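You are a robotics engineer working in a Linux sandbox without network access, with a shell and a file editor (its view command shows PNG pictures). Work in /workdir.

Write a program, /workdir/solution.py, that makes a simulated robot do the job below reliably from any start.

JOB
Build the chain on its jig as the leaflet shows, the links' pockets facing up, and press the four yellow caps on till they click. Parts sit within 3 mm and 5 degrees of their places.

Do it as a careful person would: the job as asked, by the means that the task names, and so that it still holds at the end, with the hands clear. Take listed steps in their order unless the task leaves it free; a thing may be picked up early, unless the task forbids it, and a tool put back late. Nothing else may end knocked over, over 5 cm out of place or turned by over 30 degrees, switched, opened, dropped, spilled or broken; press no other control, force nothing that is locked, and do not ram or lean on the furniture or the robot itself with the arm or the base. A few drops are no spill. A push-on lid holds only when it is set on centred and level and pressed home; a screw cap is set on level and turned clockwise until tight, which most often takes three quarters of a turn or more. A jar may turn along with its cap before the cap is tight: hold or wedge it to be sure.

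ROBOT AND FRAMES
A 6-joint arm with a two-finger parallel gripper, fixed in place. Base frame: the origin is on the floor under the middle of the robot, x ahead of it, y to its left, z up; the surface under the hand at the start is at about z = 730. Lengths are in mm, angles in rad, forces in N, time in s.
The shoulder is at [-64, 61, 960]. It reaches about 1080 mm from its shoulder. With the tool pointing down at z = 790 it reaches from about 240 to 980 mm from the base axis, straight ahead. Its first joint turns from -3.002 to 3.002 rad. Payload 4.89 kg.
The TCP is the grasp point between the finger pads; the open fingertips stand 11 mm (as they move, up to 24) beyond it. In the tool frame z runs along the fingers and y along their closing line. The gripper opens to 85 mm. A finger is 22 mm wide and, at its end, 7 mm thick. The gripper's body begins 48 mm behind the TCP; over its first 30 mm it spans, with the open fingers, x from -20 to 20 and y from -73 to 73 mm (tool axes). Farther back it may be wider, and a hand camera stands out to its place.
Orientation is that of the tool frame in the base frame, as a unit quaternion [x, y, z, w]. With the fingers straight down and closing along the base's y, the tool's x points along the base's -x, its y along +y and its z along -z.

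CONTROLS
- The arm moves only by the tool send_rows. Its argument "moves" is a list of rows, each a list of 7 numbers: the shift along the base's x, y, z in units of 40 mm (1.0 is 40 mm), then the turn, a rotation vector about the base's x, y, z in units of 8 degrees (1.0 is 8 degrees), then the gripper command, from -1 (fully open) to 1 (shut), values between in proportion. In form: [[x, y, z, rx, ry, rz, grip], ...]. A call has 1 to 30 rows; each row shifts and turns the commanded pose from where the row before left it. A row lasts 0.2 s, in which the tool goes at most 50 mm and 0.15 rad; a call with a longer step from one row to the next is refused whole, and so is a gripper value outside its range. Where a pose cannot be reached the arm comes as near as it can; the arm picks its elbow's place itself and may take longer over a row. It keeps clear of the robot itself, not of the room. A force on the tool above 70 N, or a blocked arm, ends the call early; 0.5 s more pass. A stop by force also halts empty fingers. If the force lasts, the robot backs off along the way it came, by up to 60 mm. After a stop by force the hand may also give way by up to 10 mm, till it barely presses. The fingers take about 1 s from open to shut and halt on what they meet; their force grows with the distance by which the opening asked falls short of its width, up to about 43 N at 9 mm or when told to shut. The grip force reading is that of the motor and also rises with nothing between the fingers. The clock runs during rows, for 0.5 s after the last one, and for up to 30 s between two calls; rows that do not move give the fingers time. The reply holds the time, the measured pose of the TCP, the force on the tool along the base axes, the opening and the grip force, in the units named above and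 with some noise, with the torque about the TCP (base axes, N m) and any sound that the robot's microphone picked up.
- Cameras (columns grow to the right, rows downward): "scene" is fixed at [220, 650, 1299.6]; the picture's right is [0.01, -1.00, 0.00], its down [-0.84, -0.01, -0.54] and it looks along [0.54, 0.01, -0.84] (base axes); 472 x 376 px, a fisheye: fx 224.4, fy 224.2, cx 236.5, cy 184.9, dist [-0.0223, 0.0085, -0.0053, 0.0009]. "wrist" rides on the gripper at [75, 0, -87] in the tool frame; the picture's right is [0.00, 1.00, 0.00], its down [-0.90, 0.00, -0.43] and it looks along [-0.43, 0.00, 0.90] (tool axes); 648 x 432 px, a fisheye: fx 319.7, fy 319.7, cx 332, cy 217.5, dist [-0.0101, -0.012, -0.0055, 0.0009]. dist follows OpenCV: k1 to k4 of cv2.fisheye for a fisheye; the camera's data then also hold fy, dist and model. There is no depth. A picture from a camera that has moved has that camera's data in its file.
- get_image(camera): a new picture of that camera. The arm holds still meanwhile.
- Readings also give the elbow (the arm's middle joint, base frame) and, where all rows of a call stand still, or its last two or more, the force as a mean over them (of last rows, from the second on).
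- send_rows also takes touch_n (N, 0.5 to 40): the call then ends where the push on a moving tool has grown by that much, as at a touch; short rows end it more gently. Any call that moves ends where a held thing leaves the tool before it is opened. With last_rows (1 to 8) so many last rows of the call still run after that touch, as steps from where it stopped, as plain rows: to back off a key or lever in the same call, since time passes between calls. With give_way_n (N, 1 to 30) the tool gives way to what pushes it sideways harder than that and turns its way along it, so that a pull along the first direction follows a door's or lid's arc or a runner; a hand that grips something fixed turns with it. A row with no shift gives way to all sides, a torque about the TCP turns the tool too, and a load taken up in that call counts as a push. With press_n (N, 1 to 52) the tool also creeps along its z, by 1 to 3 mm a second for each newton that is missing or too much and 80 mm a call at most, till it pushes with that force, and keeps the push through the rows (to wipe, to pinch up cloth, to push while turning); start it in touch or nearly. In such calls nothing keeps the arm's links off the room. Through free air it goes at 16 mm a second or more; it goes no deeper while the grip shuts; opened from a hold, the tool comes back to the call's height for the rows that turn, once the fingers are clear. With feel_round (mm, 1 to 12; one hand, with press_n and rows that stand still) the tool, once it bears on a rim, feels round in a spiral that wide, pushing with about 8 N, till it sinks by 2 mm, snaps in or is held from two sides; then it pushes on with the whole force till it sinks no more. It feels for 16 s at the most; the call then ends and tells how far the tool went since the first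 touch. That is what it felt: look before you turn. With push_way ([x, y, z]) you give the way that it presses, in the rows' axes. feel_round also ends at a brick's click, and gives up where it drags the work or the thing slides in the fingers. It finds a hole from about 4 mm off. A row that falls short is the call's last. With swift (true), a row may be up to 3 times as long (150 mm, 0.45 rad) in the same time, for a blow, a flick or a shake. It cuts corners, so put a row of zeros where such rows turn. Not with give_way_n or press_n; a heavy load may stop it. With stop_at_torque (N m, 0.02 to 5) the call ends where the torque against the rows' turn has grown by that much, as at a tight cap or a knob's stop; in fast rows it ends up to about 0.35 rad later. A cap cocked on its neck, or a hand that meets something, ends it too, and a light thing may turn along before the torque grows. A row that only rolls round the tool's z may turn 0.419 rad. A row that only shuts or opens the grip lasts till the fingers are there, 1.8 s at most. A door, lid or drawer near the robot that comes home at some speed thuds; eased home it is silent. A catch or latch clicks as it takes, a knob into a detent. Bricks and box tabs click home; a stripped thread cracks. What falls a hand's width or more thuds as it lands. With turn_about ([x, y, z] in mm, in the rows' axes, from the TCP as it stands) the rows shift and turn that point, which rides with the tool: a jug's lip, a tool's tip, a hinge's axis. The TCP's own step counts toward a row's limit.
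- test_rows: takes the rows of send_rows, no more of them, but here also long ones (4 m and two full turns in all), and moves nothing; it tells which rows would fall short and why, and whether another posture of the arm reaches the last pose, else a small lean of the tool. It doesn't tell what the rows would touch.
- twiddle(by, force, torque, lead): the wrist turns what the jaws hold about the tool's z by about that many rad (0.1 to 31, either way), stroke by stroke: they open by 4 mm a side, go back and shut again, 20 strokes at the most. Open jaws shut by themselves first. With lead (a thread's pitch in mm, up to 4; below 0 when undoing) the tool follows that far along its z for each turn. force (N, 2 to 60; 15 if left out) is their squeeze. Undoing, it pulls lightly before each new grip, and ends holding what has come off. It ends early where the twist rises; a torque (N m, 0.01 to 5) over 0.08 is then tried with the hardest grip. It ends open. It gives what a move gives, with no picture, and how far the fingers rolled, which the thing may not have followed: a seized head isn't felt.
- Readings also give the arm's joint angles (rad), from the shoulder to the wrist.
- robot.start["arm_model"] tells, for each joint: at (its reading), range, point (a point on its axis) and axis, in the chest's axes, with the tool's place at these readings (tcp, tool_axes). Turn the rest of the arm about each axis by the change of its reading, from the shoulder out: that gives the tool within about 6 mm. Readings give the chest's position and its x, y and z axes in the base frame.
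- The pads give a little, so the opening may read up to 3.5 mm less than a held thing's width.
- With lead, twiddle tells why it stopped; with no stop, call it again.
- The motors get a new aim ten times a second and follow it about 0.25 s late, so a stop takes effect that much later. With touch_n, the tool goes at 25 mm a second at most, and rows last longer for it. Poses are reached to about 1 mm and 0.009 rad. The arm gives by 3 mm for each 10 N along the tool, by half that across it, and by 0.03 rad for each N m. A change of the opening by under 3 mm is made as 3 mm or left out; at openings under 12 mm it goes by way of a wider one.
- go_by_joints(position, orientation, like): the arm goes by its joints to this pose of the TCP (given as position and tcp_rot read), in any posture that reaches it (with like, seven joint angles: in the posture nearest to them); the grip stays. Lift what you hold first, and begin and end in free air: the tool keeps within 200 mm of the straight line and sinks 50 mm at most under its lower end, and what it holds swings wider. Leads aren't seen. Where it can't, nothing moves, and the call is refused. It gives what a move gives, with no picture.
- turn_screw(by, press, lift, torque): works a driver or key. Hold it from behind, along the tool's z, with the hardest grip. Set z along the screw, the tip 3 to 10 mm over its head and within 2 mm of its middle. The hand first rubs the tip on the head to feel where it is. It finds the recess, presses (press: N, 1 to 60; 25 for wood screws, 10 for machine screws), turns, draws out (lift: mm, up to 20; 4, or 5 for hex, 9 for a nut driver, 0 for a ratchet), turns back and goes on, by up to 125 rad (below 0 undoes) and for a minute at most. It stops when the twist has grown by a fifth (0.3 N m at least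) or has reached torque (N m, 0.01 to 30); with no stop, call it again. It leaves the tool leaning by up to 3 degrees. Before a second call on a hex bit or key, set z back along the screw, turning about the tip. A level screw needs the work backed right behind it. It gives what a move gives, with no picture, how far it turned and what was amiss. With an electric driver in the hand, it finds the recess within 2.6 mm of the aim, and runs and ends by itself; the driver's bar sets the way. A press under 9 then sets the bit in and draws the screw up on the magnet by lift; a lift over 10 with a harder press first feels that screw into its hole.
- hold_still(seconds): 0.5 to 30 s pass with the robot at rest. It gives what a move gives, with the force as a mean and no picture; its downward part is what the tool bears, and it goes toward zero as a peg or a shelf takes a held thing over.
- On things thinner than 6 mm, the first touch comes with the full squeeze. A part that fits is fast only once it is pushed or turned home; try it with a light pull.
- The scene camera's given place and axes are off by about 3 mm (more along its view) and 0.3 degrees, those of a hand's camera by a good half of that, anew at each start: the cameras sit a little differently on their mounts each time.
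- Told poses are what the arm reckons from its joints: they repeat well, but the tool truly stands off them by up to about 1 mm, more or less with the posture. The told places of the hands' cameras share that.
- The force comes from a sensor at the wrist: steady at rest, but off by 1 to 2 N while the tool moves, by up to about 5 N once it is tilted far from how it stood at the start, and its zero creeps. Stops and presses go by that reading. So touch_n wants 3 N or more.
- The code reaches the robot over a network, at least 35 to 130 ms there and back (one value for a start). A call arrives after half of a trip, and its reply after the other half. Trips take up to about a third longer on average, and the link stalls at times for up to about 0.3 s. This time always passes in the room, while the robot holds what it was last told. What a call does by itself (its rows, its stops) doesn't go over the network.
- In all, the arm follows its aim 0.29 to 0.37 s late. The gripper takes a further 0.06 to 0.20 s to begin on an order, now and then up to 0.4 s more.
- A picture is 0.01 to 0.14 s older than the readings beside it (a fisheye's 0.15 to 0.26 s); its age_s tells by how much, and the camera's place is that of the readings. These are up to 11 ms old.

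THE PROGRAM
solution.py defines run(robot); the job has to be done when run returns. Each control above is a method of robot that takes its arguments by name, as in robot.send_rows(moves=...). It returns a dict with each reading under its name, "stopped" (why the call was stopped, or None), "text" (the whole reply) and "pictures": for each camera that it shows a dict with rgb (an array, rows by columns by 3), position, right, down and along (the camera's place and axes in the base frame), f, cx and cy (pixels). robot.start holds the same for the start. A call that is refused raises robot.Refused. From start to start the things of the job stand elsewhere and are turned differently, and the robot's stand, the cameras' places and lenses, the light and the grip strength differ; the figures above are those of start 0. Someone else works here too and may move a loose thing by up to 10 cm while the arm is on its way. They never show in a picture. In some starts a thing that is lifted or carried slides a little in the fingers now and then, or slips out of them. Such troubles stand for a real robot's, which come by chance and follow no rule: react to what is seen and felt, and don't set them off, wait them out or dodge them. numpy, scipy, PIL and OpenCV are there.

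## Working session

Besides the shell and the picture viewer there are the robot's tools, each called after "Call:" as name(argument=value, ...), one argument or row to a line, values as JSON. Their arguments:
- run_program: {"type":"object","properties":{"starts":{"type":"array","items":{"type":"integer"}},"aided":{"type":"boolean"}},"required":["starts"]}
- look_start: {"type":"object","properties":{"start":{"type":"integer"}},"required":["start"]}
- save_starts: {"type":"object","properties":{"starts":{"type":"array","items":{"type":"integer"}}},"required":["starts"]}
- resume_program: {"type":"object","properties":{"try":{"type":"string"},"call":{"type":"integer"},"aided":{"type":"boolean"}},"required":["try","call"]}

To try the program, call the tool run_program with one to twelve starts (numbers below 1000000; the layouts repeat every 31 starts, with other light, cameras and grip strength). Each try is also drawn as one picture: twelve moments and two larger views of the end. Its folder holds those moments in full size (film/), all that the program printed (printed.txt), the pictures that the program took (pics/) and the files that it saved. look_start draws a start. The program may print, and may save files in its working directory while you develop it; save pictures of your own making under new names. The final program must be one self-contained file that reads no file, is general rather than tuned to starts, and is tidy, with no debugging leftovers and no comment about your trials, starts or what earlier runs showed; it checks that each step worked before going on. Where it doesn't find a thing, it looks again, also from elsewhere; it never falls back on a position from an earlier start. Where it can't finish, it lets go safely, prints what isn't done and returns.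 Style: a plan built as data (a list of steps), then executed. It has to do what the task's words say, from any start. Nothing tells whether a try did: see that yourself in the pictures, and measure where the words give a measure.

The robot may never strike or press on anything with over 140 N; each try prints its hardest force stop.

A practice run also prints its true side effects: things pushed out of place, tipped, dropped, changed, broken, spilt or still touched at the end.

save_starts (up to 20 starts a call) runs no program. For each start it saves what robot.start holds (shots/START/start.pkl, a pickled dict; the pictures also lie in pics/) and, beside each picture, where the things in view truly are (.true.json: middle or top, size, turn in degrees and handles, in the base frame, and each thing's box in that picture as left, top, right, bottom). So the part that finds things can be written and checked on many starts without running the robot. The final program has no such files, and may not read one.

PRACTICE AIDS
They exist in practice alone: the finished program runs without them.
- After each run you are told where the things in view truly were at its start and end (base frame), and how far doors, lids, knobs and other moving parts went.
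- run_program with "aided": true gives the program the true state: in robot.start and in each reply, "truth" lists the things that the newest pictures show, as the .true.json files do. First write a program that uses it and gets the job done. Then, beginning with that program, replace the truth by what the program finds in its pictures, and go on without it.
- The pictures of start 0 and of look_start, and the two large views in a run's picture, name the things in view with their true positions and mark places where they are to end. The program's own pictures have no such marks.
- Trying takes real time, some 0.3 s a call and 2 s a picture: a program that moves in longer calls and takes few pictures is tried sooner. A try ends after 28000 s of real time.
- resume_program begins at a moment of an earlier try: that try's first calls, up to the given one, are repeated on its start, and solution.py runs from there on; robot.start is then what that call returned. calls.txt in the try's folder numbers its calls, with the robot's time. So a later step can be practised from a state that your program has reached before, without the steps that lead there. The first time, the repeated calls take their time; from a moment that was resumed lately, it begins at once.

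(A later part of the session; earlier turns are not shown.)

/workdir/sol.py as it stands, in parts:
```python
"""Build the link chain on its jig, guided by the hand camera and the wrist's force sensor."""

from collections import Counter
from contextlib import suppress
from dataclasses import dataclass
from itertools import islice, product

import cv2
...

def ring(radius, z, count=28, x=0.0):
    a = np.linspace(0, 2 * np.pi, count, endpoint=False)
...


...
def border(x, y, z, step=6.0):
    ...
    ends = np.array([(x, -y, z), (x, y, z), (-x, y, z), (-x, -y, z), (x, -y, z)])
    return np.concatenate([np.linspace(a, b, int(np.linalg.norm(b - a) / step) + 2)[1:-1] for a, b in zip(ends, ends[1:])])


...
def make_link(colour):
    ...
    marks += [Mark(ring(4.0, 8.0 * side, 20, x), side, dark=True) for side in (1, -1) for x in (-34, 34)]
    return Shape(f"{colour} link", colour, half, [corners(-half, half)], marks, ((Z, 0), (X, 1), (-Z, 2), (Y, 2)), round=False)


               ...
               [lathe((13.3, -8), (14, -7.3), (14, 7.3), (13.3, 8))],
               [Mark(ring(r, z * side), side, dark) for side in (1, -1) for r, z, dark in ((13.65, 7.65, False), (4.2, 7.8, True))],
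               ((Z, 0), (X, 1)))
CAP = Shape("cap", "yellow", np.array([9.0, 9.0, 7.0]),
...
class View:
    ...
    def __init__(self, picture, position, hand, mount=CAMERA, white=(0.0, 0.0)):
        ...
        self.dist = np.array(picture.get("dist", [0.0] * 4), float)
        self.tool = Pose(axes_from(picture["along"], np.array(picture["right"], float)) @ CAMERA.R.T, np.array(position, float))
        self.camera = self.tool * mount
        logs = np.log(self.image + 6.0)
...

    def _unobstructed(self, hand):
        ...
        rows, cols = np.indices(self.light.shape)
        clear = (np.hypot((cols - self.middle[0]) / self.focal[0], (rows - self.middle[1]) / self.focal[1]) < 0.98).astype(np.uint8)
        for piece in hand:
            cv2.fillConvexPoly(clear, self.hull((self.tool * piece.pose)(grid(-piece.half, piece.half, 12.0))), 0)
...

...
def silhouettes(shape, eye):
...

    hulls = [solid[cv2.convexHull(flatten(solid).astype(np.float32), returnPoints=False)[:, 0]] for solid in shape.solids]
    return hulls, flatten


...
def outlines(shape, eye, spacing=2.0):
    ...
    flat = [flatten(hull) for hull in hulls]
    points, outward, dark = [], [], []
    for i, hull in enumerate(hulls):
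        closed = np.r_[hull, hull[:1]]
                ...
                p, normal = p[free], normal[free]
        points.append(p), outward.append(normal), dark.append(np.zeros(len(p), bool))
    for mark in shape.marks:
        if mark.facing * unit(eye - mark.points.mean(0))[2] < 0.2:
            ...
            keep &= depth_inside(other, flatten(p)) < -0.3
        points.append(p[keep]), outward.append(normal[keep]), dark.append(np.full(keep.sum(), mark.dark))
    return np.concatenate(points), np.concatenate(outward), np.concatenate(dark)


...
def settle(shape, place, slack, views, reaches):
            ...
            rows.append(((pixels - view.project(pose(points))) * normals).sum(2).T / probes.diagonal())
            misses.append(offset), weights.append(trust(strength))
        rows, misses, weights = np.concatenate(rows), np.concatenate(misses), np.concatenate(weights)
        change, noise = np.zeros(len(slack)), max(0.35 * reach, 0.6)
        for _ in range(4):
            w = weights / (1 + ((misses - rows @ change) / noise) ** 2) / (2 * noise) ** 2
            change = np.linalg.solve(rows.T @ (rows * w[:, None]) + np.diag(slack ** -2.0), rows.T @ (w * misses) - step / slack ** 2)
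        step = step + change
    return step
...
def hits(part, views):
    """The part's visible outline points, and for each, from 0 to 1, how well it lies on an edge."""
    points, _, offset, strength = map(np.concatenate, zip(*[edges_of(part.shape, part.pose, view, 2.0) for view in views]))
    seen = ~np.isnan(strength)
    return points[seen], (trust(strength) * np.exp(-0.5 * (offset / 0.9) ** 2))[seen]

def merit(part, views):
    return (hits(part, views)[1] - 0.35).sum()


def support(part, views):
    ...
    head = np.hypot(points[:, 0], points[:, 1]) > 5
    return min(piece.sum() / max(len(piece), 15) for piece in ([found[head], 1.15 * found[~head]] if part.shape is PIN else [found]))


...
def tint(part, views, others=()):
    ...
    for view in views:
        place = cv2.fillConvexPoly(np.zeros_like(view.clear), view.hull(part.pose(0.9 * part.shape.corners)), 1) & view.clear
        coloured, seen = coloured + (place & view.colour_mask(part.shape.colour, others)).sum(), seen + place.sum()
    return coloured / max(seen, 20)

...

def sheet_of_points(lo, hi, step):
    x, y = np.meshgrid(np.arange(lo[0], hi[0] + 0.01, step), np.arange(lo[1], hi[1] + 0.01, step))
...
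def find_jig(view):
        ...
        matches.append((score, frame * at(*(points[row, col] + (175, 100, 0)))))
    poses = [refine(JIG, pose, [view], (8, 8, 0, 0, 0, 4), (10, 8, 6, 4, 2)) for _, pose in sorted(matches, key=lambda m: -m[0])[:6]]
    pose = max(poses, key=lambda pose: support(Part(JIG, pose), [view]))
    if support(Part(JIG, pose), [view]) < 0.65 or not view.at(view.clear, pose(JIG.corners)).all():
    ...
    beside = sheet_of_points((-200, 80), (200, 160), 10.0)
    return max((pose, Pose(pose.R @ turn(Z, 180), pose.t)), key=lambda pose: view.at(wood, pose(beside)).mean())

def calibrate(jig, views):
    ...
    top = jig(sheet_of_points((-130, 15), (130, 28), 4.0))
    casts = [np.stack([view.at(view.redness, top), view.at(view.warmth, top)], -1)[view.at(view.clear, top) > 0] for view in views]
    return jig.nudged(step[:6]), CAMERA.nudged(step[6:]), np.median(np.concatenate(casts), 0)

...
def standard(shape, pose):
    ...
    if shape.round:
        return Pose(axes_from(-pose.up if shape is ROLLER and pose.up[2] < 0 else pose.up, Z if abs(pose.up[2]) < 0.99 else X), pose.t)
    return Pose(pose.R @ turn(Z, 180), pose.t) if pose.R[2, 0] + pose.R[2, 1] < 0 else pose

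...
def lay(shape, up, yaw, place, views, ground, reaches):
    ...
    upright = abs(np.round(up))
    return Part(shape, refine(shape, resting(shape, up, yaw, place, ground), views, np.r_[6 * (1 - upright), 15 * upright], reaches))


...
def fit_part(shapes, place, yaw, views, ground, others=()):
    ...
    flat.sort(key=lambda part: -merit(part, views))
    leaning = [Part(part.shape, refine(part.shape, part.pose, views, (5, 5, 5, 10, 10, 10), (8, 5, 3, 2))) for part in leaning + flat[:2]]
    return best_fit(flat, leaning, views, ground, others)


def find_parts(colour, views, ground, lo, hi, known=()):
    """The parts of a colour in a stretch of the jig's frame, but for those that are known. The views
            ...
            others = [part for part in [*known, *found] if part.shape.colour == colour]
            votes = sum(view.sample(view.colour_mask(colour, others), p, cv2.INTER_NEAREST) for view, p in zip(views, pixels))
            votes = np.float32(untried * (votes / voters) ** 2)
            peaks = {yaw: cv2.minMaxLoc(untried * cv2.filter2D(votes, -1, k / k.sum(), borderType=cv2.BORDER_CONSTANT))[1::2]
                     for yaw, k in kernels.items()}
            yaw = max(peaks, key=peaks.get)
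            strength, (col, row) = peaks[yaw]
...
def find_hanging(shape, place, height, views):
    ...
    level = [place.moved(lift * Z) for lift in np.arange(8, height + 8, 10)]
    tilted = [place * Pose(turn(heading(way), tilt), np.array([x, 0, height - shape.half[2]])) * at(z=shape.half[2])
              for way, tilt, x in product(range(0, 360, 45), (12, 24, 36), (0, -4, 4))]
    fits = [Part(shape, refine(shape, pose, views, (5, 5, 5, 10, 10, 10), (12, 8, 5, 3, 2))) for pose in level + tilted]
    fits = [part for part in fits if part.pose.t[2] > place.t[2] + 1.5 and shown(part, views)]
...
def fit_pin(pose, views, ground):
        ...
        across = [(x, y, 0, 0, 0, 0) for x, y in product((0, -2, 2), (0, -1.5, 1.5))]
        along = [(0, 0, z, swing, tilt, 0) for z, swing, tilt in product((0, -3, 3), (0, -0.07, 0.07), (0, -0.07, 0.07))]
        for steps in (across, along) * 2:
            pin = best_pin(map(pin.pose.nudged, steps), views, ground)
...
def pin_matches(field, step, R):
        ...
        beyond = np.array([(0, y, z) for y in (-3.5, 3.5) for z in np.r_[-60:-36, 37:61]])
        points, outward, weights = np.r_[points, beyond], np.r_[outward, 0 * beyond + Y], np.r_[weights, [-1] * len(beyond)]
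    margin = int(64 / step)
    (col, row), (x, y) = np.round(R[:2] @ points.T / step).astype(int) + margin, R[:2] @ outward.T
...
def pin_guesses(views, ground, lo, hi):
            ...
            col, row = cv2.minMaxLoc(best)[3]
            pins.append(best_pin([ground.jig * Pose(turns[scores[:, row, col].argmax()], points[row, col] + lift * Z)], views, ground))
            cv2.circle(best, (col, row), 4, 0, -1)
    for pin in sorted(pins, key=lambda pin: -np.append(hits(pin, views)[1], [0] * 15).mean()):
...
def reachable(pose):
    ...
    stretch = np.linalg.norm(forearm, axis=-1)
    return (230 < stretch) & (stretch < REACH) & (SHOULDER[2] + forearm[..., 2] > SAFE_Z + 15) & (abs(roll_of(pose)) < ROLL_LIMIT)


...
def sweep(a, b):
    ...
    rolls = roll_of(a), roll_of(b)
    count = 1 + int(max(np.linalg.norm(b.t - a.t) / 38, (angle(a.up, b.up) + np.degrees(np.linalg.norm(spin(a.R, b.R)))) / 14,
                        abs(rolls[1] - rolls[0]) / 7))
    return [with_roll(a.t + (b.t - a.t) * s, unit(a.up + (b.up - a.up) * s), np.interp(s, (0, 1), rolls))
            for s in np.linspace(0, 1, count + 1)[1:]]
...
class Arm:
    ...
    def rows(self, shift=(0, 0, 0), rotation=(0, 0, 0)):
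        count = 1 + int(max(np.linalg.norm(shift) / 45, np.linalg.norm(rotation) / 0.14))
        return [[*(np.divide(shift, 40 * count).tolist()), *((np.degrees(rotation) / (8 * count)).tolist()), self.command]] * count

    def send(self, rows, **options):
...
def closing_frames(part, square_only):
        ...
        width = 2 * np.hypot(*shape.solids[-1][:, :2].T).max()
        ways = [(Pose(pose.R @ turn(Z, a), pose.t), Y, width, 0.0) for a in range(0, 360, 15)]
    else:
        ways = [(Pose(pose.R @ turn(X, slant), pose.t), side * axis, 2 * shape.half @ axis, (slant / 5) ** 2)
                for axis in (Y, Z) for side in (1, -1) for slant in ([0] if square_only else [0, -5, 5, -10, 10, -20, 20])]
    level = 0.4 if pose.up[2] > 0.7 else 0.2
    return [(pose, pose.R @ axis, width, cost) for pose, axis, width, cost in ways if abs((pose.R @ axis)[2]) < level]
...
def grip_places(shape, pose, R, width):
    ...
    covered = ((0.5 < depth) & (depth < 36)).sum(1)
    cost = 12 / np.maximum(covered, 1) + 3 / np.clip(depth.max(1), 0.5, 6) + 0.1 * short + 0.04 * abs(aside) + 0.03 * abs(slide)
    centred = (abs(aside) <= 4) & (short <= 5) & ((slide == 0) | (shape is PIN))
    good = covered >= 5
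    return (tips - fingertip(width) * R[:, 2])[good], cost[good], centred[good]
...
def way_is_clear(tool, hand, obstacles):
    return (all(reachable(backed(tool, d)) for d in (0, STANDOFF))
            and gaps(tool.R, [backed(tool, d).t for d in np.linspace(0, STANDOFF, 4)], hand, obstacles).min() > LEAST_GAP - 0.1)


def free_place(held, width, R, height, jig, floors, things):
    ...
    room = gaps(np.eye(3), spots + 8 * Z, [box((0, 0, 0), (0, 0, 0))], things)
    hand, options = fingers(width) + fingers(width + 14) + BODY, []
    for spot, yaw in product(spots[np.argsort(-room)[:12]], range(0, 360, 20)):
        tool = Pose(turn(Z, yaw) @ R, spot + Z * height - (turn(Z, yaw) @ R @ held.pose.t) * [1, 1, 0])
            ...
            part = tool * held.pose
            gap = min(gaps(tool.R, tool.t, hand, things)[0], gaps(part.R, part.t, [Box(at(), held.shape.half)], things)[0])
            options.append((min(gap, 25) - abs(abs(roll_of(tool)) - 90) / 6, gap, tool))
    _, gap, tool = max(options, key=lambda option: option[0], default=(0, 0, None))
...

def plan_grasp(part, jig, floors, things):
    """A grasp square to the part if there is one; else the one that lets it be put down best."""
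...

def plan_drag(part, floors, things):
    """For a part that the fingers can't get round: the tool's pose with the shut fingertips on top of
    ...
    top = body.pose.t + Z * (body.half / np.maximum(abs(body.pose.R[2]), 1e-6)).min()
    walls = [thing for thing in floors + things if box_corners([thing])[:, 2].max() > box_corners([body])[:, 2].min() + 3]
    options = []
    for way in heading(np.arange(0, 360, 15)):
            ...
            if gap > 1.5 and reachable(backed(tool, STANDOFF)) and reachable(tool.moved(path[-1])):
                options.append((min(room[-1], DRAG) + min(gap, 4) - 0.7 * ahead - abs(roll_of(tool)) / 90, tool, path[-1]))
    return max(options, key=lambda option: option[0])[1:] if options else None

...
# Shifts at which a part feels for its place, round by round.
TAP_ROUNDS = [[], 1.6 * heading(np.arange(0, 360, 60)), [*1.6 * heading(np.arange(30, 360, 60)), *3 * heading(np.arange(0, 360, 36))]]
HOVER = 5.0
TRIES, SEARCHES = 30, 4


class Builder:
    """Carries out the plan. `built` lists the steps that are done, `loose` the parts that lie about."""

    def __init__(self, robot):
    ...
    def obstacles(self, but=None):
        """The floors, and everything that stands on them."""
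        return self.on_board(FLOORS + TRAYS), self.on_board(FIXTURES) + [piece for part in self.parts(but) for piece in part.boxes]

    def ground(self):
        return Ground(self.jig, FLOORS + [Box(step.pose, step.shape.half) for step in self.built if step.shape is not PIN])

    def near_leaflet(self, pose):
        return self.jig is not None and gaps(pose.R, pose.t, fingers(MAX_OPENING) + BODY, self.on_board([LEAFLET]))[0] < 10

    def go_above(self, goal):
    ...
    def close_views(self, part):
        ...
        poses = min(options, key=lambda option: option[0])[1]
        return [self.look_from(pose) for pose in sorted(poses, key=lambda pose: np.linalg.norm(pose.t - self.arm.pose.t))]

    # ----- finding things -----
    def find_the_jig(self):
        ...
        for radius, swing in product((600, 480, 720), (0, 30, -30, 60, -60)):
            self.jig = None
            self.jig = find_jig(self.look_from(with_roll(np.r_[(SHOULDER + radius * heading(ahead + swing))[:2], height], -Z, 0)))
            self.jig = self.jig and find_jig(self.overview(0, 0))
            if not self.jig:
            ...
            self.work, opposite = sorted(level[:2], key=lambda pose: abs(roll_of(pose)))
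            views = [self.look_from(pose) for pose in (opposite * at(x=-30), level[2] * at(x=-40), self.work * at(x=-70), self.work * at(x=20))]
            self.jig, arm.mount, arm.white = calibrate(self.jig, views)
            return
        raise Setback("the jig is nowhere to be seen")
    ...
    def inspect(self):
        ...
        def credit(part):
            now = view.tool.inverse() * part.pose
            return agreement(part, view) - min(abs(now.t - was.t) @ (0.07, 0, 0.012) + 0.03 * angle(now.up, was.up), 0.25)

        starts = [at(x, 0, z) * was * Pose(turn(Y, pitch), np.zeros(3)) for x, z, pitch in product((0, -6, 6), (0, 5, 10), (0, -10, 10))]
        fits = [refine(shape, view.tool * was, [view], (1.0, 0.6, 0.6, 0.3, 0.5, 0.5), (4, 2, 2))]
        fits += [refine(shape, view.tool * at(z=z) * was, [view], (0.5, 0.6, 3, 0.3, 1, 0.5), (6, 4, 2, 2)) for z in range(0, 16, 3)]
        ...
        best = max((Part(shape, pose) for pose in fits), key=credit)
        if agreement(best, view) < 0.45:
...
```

```bash
cd /workdir && cat > tidy.py <<'EOF'
def edit(path, pairs):
    s=open(path).read()
    for a,b in pairs:
        assert s.count(a)==1,(path,s.count(a),a)
        s=s.replace(a,b)
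    open(path,'w').write(s)

edit('src/1_kit.py',[
('''"""Build the link chain on its jig, guided by the hand camera and the wrist's force sensor."""
''','''"""Build the link chain on its jig, guided by the hand camera and the wrist's force sensor.

The hand camera finds the jig, and the loose parts by fitting their outlines to its pictures. For each
step of PLAN a part is picked up (set right first if it lies badly), measured in the fingers, felt into
its place and checked there. After a slip or a miss the robot takes stock and takes the step up again.
"""
'''),
('''def ring(radius''','''def turned(axis, degrees):
    return Pose(turn(axis, degrees), np.zeros(3))


def ring(radius'''),
('''    return np.concatenate([np.linspace(a, b, int(np.linalg.norm(b - a) / step) + 2)[1:-1] for a, b in zip(ends, ends[1:])])
''','''    sides = [np.linspace(a, b, int(np.linalg.norm(b - a) / step) + 2) for a, b in zip(ends, ends[1:])]
    return np.concatenate([side[1:-1] for side in sides])
'''),
('''    return Shape(f"{colour} link", colour, half, [corners(-half, half)], marks, ((Z, 0), (X, 1), (-Z, 2), (Y, 2)), round=False)
''','''    rests = (Z, 0), (X, 1), (-Z, 2), (Y, 2)
    return Shape(f"{colour} link", colour, half, [corners(-half, half)], marks, rests, round=False)
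'''),
('''               [Mark(ring(r, z * side), side, dark) for side in (1, -1) for r, z, dark in ((13.65, 7.65, False), (4.2, 7.8, True))],
''','''               [Mark(ring(radius, z * side), side, dark)
                for side in (1, -1) for radius, z, dark in ((13.65, 7.65, False), (4.2, 7.8, True))],
'''),
])

edit('src/2_vision.py',[
('''        self.tool = Pose(axes_from(picture["along"], np.array(picture["right"], float)) @ CAMERA.R.T, np.array(position, float))
''','''        axes = axes_from(picture["along"], np.array(picture["right"], float))
        self.tool = Pose(axes @ CAMERA.R.T, np.array(position, float))
'''),
('''        clear = (np.hypot((cols - self.middle[0]) / self.focal[0], (rows - self.middle[1]) / self.focal[1]) < 0.98).astype(np.uint8)
''','''        off_axis = np.hypot((cols - self.middle[0]) / self.focal[0], (rows - self.middle[1]) / self.focal[1])
        clear = (off_axis < 0.98).astype(np.uint8)
'''),
('''    hulls = [solid[cv2.convexHull(flatten(solid).astype(np.float32), returnPoints=False)[:, 0]] for solid in shape.solids]
    return hulls, flatten
''','''    def hull(solid):
        return solid[cv2.convexHull(flatten(solid).astype(np.float32), returnPoints=False)[:, 0]]

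    return [hull(solid) for solid in shape.solids], flatten
'''),
('''            change = np.linalg.solve(rows.T @ (rows * w[:, None]) + np.diag(slack ** -2.0), rows.T @ (w * misses) - step / slack ** 2)
''','''            normal = rows.T @ (rows * w[:, None]) + np.diag(slack ** -2.0)
            change = np.linalg.solve(normal, rows.T @ (w * misses) - step / slack ** 2)
'''),
('''    points, _, offset, strength = map(np.concatenate, zip(*[edges_of(part.shape, part.pose, view, 2.0) for view in views]))
''','''    edges = [edges_of(part.shape, part.pose, view, 2.0) for view in views]
    points, _, offset, strength = map(np.concatenate, zip(*edges))
'''),
('''    return min(piece.sum() / max(len(piece), 15) for piece in ([found[head], 1.15 * found[~head]] if part.shape is PIN else [found]))
''','''    pieces = [found[head], 1.15 * found[~head]] if part.shape is PIN else [found]
    return min(piece.sum() / max(len(piece), 15) for piece in pieces)
'''),
('''        place = cv2.fillConvexPoly(np.zeros_like(view.clear), view.hull(part.pose(0.9 * part.shape.corners)), 1) & view.clear
        coloured, seen = coloured + (place & view.colour_mask(part.shape.colour, others)).sum(), seen + place.sum()
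''','''        outline = view.hull(part.pose(0.9 * part.shape.corners))
        place = cv2.fillConvexPoly(np.zeros_like(view.clear), outline, 1) & view.clear
        coloured += (place & view.colour_mask(part.shape.colour, others)).sum()
        seen += place.sum()
'''),
('''def merit(part, views):
''','''def merit(part, views):
    """How much speaks for a fit: each outline point on an edge counts for it, each other against it."""
'''),
('''        points.append(p), outward.append(normal), dark.append(np.zeros(len(p), bool))
''','''        pieces.append((p, normal, np.zeros(len(p), bool)))
'''),
('''    points, outward, dark = [], [], []
''','''    pieces = []
'''),
('''        points.append(p[keep]), outward.append(normal[keep]), dark.append(np.full(keep.sum(), mark.dark))
    return np.concatenate(points), np.concatenate(outward), np.concatenate(dark)
''','''        pieces.append((p[keep], normal[keep], np.full(keep.sum(), mark.dark)))
    return [np.concatenate(column) for column in zip(*pieces)]
'''),
('''            misses.append(offset), weights.append(trust(strength))
''','''            misses.append(offset)
            weights.append(trust(strength))
'''),
])

edit('src/3_find.py',[
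('''    poses = [refine(JIG, pose, [view], (8, 8, 0, 0, 0, 4), (10, 8, 6, 4, 2)) for _, pose in sorted(matches, key=lambda m: -m[0])[:6]]
''','''    matches.sort(key=lambda match: -match[0])
    poses = [refine(JIG, pose, [view], (8, 8, 0, 0, 0, 4), (10, 8, 6, 4, 2)) for _, pose in matches[:6]]
'''),
('''    return max((pose, Pose(pose.R @ turn(Z, 180), pose.t)), key=''','''    return max((pose, pose * turned(Z, 180)), key='''),
('''    casts = [np.stack([view.at(view.redness, top), view.at(view.warmth, top)], -1)[view.at(view.clear, top) > 0] for view in views]
''','''    casts = [view.at(np.dstack([view.redness, view.warmth]), top)[view.at(view.clear, top) > 0] for view in views]
'''),
('''        return Pose(axes_from(-pose.up if shape is ROLLER and pose.up[2] < 0 else pose.up, Z if abs(pose.up[2]) < 0.99 else X), pose.t)
    return Pose(pose.R @ turn(Z, 180), pose.t) if''','''        up = -pose.up if shape is ROLLER and pose.up[2] < 0 else pose.up
        return Pose(axes_from(up, Z if abs(up[2]) < 0.99 else X), pose.t)
    return pose * turned(Z, 180) if'''),
('''    return Part(shape, refine(shape, resting(shape, up, yaw, place, ground), views, np.r_[6 * (1 - upright), 15 * upright], reaches))
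''','''    slack = np.r_[6 * (1 - upright), 15 * upright]
    return Part(shape, refine(shape, resting(shape, up, yaw, place, ground), views, slack, reaches))
'''),
('''    leaning = [Part(part.shape, refine(part.shape, part.pose, views, (5, 5, 5, 10, 10, 10), (8, 5, 3, 2))) for part in leaning + flat[:2]]
''','''    leaning = [Part(part.shape, refine(part.shape, part.pose, views, ANY_WAY, (8, 5, 3, 2)))
               for part in leaning + flat[:2]]
'''),
('''def sheet_of_points(lo''','''ANY_WAY = (5, 5, 5, 10, 10, 10)  # the slack of a fit that no floor holds


def sheet_of_points(lo'''),
('''            votes = sum(view.sample(view.colour_mask(colour, others), p, cv2.INTER_NEAREST) for view, p in zip(views, pixels))
            votes = np.float32(untried * (votes / voters) ** 2)
            peaks = {yaw: cv2.minMaxLoc(untried * cv2.filter2D(votes, -1, k / k.sum(), borderType=cv2.BORDER_CONSTANT))[1::2]
                     for yaw, k in kernels.items()}
''','''            votes = sum(view.sample(view.colour_mask(colour, others), p, cv2.INTER_NEAREST)
                        for view, p in zip(views, pixels))
            votes = np.float32(untried * (votes / voters) ** 2)
            peaks = {yaw: peak_of(votes, kernel, untried) for yaw, kernel in kernels.items()}
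'''),
('''def find_parts(colour''','''def peak_of(votes, kernel, allowed):
    """The greatest mean of the votes under a kernel, and its column and row."""
    means = cv2.filter2D(votes, -1, kernel / kernel.sum(), borderType=cv2.BORDER_CONSTANT)
    return cv2.minMaxLoc(allowed * means)[1::2]


def find_parts(colour'''),
('''(5, 5, 5, 10, 10, 10), (12, 8, 5, 3, 2)))''','''ANY_WAY, (12, 8, 5, 3, 2)))'''),
('''    tilted = [place * Pose(turn(heading(way), tilt), np.array([x, 0, height - shape.half[2]])) * at(z=shape.half[2])
''','''    tilted = [place * at(x, 0, height - shape.half[2]) * turned(heading(way), tilt) * at(z=shape.half[2])
'''),
('''        along = [(0, 0, z, swing, tilt, 0) for z, swing, tilt in product((0, -3, 3), (0, -0.07, 0.07), (0, -0.07, 0.07))]
''','''        along = [(0, 0, 3 * z, 0.07 * swing, 0.07 * tilt, 0) for z, swing, tilt in product((0, -1, 1), repeat=3)]
'''),
('''        points, outward, weights = np.r_[points, beyond], np.r_[outward, 0 * beyond + Y], np.r_[weights, [-1] * len(beyond)]
''','''        points, outward = np.r_[points, beyond], np.r_[outward, 0 * beyond + Y]
        weights = np.r_[weights, [-1] * len(beyond)]
'''),
('''            pins.append(best_pin([ground.jig * Pose(turns[scores[:, row, col].argmax()], points[row, col] + lift * Z)], views, ground))
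''','''            guess = Pose(turns[scores[:, row, col].argmax()], points[row, col] + lift * Z)
            pins.append(best_pin([ground.jig * guess], views, ground))
'''),
])

edit('src/4_arm.py',[
('''    return (230 < stretch) & (stretch < REACH) & (SHOULDER[2] + forearm[..., 2] > SAFE_Z + 15) & (abs(roll_of(pose)) < ROLL_LIMIT)
''','''    high_enough = SHOULDER[2] + forearm[..., 2] > SAFE_Z + 15
    return (230 < stretch) & (stretch < REACH) & high_enough & (abs(roll_of(pose)) < ROLL_LIMIT)
'''),
('''    count = 1 + int(max(np.linalg.norm(b.t - a.t) / 38, (angle(a.up, b.up) + np.degrees(np.linalg.norm(spin(a.R, b.R)))) / 14,
                        abs(rolls[1] - rolls[0]) / 7))
''','''    swing = angle(a.up, b.up) + np.degrees(np.linalg.norm(spin(a.R, b.R)))
    count = 1 + int(max(np.linalg.norm(b.t - a.t) / 38, swing / 14, abs(rolls[1] - rolls[0]) / 7))
'''),
('''        return [[*(np.divide(shift, 40 * count).tolist()), *((np.degrees(rotation) / (8 * count)).tolist()), self.command]] * count
''','''        row = np.r_[np.divide(shift, 40 * count), np.degrees(rotation) / (8 * count), self.command]
        return [row.tolist()] * count
'''),
])

edit('src/5_plan.py',[
('''        ways = [(Pose(pose.R @ turn(Z, a), pose.t), Y, width, 0.0) for a in range(0, 360, 15)]
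''','''        ways = [(pose * turned(Z, a), Y, width, 0.0) for a in range(0, 360, 15)]
'''),
('''        ways = [(Pose(pose.R @ turn(X, slant), pose.t), side * axis, 2 * shape.half @ axis, (slant / 5) ** 2)
                for axis in (Y, Z) for side in (1, -1) for slant in ([0] if square_only else [0, -5, 5, -10, 10, -20, 20])]
''','''        slants = [0] if square_only else [0, -5, 5, -10, 10, -20, 20]
        ways = [(pose * turned(X, slant), side * axis, 2 * shape.half @ axis, (slant / 5) ** 2)
                for axis, side, slant in product((Y, Z), (1, -1), slants)]
'''),
('''    cost = 12 / np.maximum(covered, 1) + 3 / np.clip(depth.max(1), 0.5, 6) + 0.1 * short + 0.04 * abs(aside) + 0.03 * abs(slide)
''','''    cost = 12 / np.maximum(covered, 1) + 3 / np.clip(depth.max(1), 0.5, 6)
    cost += 0.1 * short + 0.04 * abs(aside) + 0.03 * abs(slide)
'''),
('''    return (all(reachable(backed(tool, d)) for d in (0, STANDOFF))
            and gaps(tool.R, [backed(tool, d).t for d in np.linspace(0, STANDOFF, 4)], hand, obstacles).min() > LEAST_GAP - 0.1)
''','''    way = [backed(tool, distance).t for distance in np.linspace(0, STANDOFF, 4)]
    return (reachable(tool) and reachable(backed(tool, STANDOFF))
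            and gaps(tool.R, way, hand, obstacles).min() > LEAST_GAP - 0.1)
'''),
('''            gap = min(gaps(tool.R, tool.t, hand, things)[0], gaps(part.R, part.t, [Box(at(), held.shape.half)], things)[0])
''','''            gap = min(gaps(tool.R, tool.t, hand, things)[0], gaps(part.R, part.t, body, things)[0])
'''),
('''    hand, options = fingers(width) + fingers(width + 14) + BODY, []
''','''    hand, body, options = fingers(width) + fingers(width + 14) + BODY, [Box(at(), held.shape.half)], []
'''),
('''    walls = [thing for thing in floors + things if box_corners([thing])[:, 2].max() > box_corners([body])[:, 2].min() + 3]
''','''    bottom = box_corners([body])[:, 2].min()
    walls = [thing for thing in floors + things if box_corners([thing])[:, 2].max() > bottom + 3]
'''),
('''                options.append((min(room[-1], DRAG) + min(gap, 4) - 0.7 * ahead - abs(roll_of(tool)) / 90, tool, path[-1]))
''','''                worth = min(room[-1], DRAG) + min(gap, 4) - 0.7 * ahead - abs(roll_of(tool)) / 90
                options.append((worth, tool, path[-1]))
'''),
])
s=open('src/5_plan.py').read()
old=s[s.index("def plan_grasp("):s.index("def plan_drag(")]
edit('src/5_plan.py',[(old,'''def grasp_options(part, floors, near, square_only):
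    """Grasps that are free of floors and near things, each with its cost and the way to put the part
    down afterwards: the tool's axes and height."""
    shape = part.shape
    for (pose, closing, width, slant_cost), extra in product(closing_frames(part, square_only), (14, 7)):
        hand = fingers(width) + fingers(width + extra) + BODY
        for R in tool_turns(pose, closing, square_only):
            places, cost, centred = grip_places(shape, pose, R, width)
            headroom = gaps(R, places, hand, floors)
            cost += 0.7 * (headroom < EASY_GAP)
            fine = (headroom > LEAST_GAP) & (gaps(R, places, BODY, part.boxes) > 3)
            fine &= (centred if square_only else True) & reachable(backed(Pose(R, places), STANDOFF))
            if not fine.any():
                continue
            places, cost = places[fine], cost[fine]
            gap = gaps(R, places, hand, near)
            cost = np.where(gap > 2, cost + 4 / np.clip(gap, 2, 12), np.inf) + (extra < 10) * 0.5 + slant_cost
            cost += (angle(R[:, 2], -Z) / 45) ** 2 + abs(roll_of(Pose(R, places[0]))) / 400
            R_held, t_held = R.T @ pose.R, (pose.t - places) @ R
            ways = [(None, 0.0, 0 * cost)] if square_only else ways_down(shape, R_held, t_held, width)
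            for R_down, more, height in ways:
                i = np.argmin(cost + more)
                grasp = Grasp(Pose(R, places[i]), Part(shape, Pose(R_held, t_held[i])), width, width + extra)
                yield (cost + more)[i], grasp, (R_down, height[i])


def plan_grasp(part, jig, floors, things):
    """A grasp square to the part if there is one; else the one that lets it be put down best."""
    near = [thing for thing in things if np.linalg.norm(thing.pose.t - part.pose.t) < 250 + thing.half.max()]
    for square_only in (True, False):
        options = grasp_options(part, floors, near, square_only)
        for cost, grasp, way_down in sorted(options, key=lambda option: option[0]):
            hand = fingers(grasp.width) + fingers(grasp.opening) + BODY
            if np.isfinite(cost) and way_is_clear(grasp.tool, hand, floors + near):
                if not square_only:
                    grasp.rest = free_place(grasp.held, grasp.width, *way_down, jig, floors, things)
                if square_only or grasp.rest:
                    return grasp
    return None


''')])

edit('src/6_job.py',[
('''TAP_ROUNDS = [[], 1.6 * heading(np.arange(0, 360, 60)), [*1.6 * heading(np.arange(30, 360, 60)), *3 * heading(np.arange(0, 360, 36))]]
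HOVER = 5.0
TRIES, SEARCHES = 30, 4
''','''TAP_ROUNDS = [[],
              [*1.6 * heading(np.arange(0, 360, 60))],
              [*1.6 * heading(np.arange(30, 360, 60)), *3 * heading(np.arange(0, 360, 36))]]
HOVER = 5.0
TRIES, SEARCHES = 30, 4
TROUBLES = (Setback, ValueError, IndexError, cv2.error)
'''),
('''        return self.on_board(FLOORS + TRAYS), self.on_board(FIXTURES) + [piece for part in self.parts(but) for piece in part.boxes]
''','''        pieces = [piece for part in self.parts(but) for piece in part.boxes]
        return self.on_board(FLOORS + TRAYS), self.on_board(FIXTURES) + pieces
'''),
('''        return Ground(self.jig, FLOORS + [Box(step.pose, step.shape.half) for step in self.built if step.shape is not PIN])
''','''        tops = [Box(step.pose, step.shape.half) for step in self.built if step.shape is not PIN]
        return Ground(self.jig, FLOORS + tops)
'''),
('''        return self.jig is not None and gaps(pose.R, pose.t, fingers(MAX_OPENING) + BODY, self.on_board([LEAFLET]))[0] < 10
''','''        hand = fingers(MAX_OPENING) + BODY
        return self.jig is not None and gaps(pose.R, pose.t, hand, self.on_board([LEAFLET]))[0] < 10
'''),
('''        return [self.look_from(pose) for pose in sorted(poses, key=lambda pose: np.linalg.norm(pose.t - self.arm.pose.t))]
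''','''        poses.sort(key=lambda pose: np.linalg.norm(pose.t - self.arm.pose.t))
        return [self.look_from(pose) for pose in poses]
'''),
('''            self.jig = None
            self.jig = find_jig(self.look_from(with_roll(np.r_[(SHOULDER + radius * heading(ahead + swing))[:2], height], -Z, 0)))
''','''            x, y, _ = SHOULDER + radius * heading(ahead + swing)
            self.jig = find_jig(self.look_from(with_roll(np.array([x, y, height]), -Z, 0)))
'''),
('''            views = [self.look_from(pose) for pose in (opposite * at(x=-30), level[2] * at(x=-40), self.work * at(x=-70), self.work * at(x=20))]
            self.jig, arm.mount, arm.white = calibrate(self.jig, views)
''','''            poses = opposite * at(x=-30), level[2] * at(x=-40), self.work * at(x=-70), self.work * at(x=20)
            self.jig, arm.mount, arm.white = calibrate(self.jig, [self.look_from(pose) for pose in poses])
'''),
('''            return agreement(part, view) - min(abs(now.t - was.t) @ (0.07, 0, 0.012) + 0.03 * angle(now.up, was.up), 0.25)

        starts = [at(x, 0, z) * was * Pose(turn(Y, pitch), np.zeros(3)) for x, z, pitch in product((0, -6, 6), (0, 5, 10), (0, -10, 10))]
        fits = [refine(shape, view.tool * was, [view], (1.0, 0.6, 0.6, 0.3, 0.5, 0.5), (4, 2, 2))]
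        fits += [refine(shape, view.tool * at(z=z) * was, [view], (0.5, 0.6, 3, 0.3, 1, 0.5), (6, 4, 2, 2)) for z in range(0, 16, 3)]
        fits += [refine(shape, view.tool * start, [view], (2, 0.6, 3, 0.3, 5, 0.5), (6, 4, 2, 2)) for start in starts]
''','''            change = abs(now.t - was.t) @ (0.07, 0, 0.012) + 0.03 * angle(now.up, was.up)
            return agreement(part, view) - min(change, 0.25)

        slid = [at(z=z) * was for z in range(0, 16, 3)]
        swung = [at(x, 0, z) * was * turned(Y, pitch) for x, z, pitch in product((0, -6, 6), (0, 5, 10), (0, -10, 10))]
        fits = [refine(shape, view.tool * was, [view], (1.0, 0.6, 0.6, 0.3, 0.5, 0.5), (4, 2, 2))]
        fits += [refine(shape, view.tool * start, [view], (0.5, 0.6, 3, 0.3, 1, 0.5), (6, 4, 2, 2)) for start in slid]
        fits += [refine(shape, view.tool * start, [view], (2, 0.6, 3, 0.3, 5, 0.5), (6, 4, 2, 2)) for start in swung]
'''),
('''part.pose * Pose(turn(X, 180), np.zeros(3)))''','''part.pose * turned(X, 180))'''),
('''            except (Setback, ValueError, IndexError, cv2.error) as trouble:''','''            except TROUBLES as trouble:'''),
('''    except Setback as setback:
        print(f"Stopped: {setback}")
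    finally:
        with suppress(Setback):
''','''    except TROUBLES as trouble:
        print(f"Stopped: {trouble}")
    finally:
        with suppress(*TROUBLES):
'''),
('''    """Carries out the plan. `built` lists the steps that are done, `loose` the parts that lie about."""
''','''    """Carries out the plan. `built` lists the steps that are done, `loose` the parts that lie about;
    `work` is the tool's attitude for work on the jig."""
'''),
])
EOF
cp sol.py sol_v5.py; python3 tidy.py && ./build.sh dbg.py && awk 'length>120' sol.py; python3 - <<'EOF'
import ast,re
s=open('/workdir/sol.py').read(); t=ast.parse(s)
names=[n.name for n in ast.walk(t) if isinstance(n,(ast.FunctionDef,ast.ClassDef))]+[x.id for n in t.body if isinstance(n,ast.Assign) for g in n.targets for x in ast.walk(g) if isinstance(x,ast.Name)]
print('unused:',[n for n in set(names) if len(re.findall(r'\b'+n+r'\b',s))<2]); print(len(s.split('\n')))
EOF
```

```text
unused: ['__mul__', '__call__']
1498
```

```bash
cd /workdir && cat > t_eq.py <<'EOF'
import importlib,pickle,glob,numpy as np,cv2,sys
def go(M):
    out=[]
    def LD(run,n):
        d=pickle.load(open(f'runs/{run}/v{n:03d}.pkl','rb'))
        return M.View(d['pictures']['wrist'],d['pose'][0],[M.PALM]+([] if d['held'] else M.fingers(d['w'])),M.Pose(*d['mount']),d['white']),d
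    for run in ('018_start28','012_start11'):
        j=M.find_jig(LD(run,3)[0]); j,m,w=M.calibrate(j,[LD(run,n)[0] for n in (4,5,6,7)]); out+=[j.t,j.R,m.t,w]
        vs=[LD(run,n)[0] for n in (8,9,10)]; g=M.Ground(j,M.FLOORS); P=[]
        for c in ('blue','red','yellow'): P+=M.find_parts(c,vs,g,*M.SEARCH_AREA,P)
        B=lambda bs:[M.Box(j*b.pose,b.half) for b in bs]
        for p in P:
            things=B(M.FIXTURES)+[b for q in P if q is not p for b in q.boxes]
            gr=M.plan_grasp(p,j,B(M.FLOORS+M.TRAYS),things); out+=[p.pose.t,p.pose.R,gr.tool.t,gr.tool.R]+([gr.rest.t] if gr.rest else [])
        out+=[q.t for q in M.sweep(gr.tool,M.with_roll(j.t,-M.Z,40))]
    vs=[LD('016_start5',n)[0] for n in (52,53)]; j=M.Pose(*LD('016_start5',52)[1]['jig']); st=M.PLAN[5]
    out+=[M.find_hanging(st.shape,j*st.pose,st.entry,vs).pose.t]
    vs=[LD('017_start24',n)[0] for n in (175,176)]; j=M.Pose(*LD('017_start24',175)[1]['jig']); c=np.array([-103.,-32])
    out+=[M.find_pins(vs,M.Ground(j,M.FLOORS),c-75,c+75,[],[],1)[0].pose.t]
    return np.concatenate([np.ravel(o) for o in out])
from multiprocessing import Pool
def f(n): return go(importlib.import_module(n))
with Pool(2) as P: a,b=P.map(f,['sol_v5','sol'])
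print(len(a),len(b),abs(a-b).max())
EOF
OMP_NUM_THREADS=1 python3 t_eq.py; cp -r src src_v6
```

```text
multiprocessing.pool.RemoteTraceback: 
"""
Traceback (most recent call last):
  File "/workdir/t_eq.py", line 22, in f
    def f(n): return go(importlib.import_module(n))
                     ~~^^^^^^^^^^^^^^^^^^^^^^^^^^^^
  File "/workdir/t_eq.py", line 8, in go
    j=M.find_jig(LD(run,3)[0]); j,m,w=M.calibrate(j,[LD(run,n)[0] for n in (4,5,6,7)]); out+=[j.t,j.R,m.t,w]
                                      ~~~~~~~~~~~^^^^^^^^^^^^^^^^^^^^^^^^^^^^^^^^^^^^^
  File "/workdir/sol_v5.py", line 493, in calibrate
    step = settle(JIG, place, (4, 4, 0.3, 0, 0, 1) + (2, 2, 2, 0.2, 0.2, 0.2), views, (10, 6, 4, 3, 2, 2))
  File "/workdir/sol_v5.py", line 376, in settle
    pose = place(step, view)
  File "/workdir/sol_v5.py", line 491, in place
    return view.camera * view.camera.nudged(step[6:]).inverse() * jig.nudged(step[:6])
                                                                  ^^^^^^^^^^
AttributeError: 'NoneType' object has no attribute 'nudged'
"""

The above exception was the direct cause of the following exception:

Traceback (most recent call last):
  File "/workdir/t_eq.py", line 23, in <module>
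    with Pool(2) as P: a,b=P.map(f,['sol_v5','sol'])
                           ~~~~~^^^^^^^^^^^^^^^^^^^^
AttributeError: 'NoneType' object has no attribute 'nudged'
```

```bash
cd /workdir && python3 - <<'EOF'
s=open('t_eq.py').read()
s=s.replace("        j=M.find_jig(LD(run,3)[0]); j,m,w=M.calibrate(j,[LD(run,n)[0] for n in (4,5,6,7)])","        k=open(f'runs/{run}/log.txt').read().split('find_the_jig')[0].count('pic v')\n        j=M.find_jig(LD(run,k-4)[0]); j,m,w=M.calibrate(j,[LD(run,n)[0] for n in range(k-3,k+1)])").replace("for n in (8,9,10)","for n in range(k+1,k+4)")
open('t_eq.py','w').write(s)
EOF
OMP_NUM_THREADS=1 python3 t_eq.py; for d in runs/01[2-8]_*; do python3 -c "print(open('$d/log.txt').read().split('find_the_jig')[0].count('pic v')-5,end=' ')"; done
```

```text
646 646 0.0
1 2 1 1 1 2 1 1 1 2 1 1 2 2 1 1 2 2 1 1 2 3 5 1 1 1 2 3 1 3 1 1 1 2 2 /workdir/sol.py:1006: RuntimeWarning: invalid value encountered in multiply
  ways = [(None, 0.0, 0 * cost)] if square_only else ways_down(shape, R_held, t_held, width)
```

```bash
cd /workdir && sed -i 's/ways = \[(None, 0.0, 0 \* cost)\] if/ways = [(None, 0.0, np.zeros_like(cost))] if/' src/5_plan.py && ./build.sh dbg.py && awk 'length>120' sol.py; cp src/* src_v6/
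```

```text
(no output)
```

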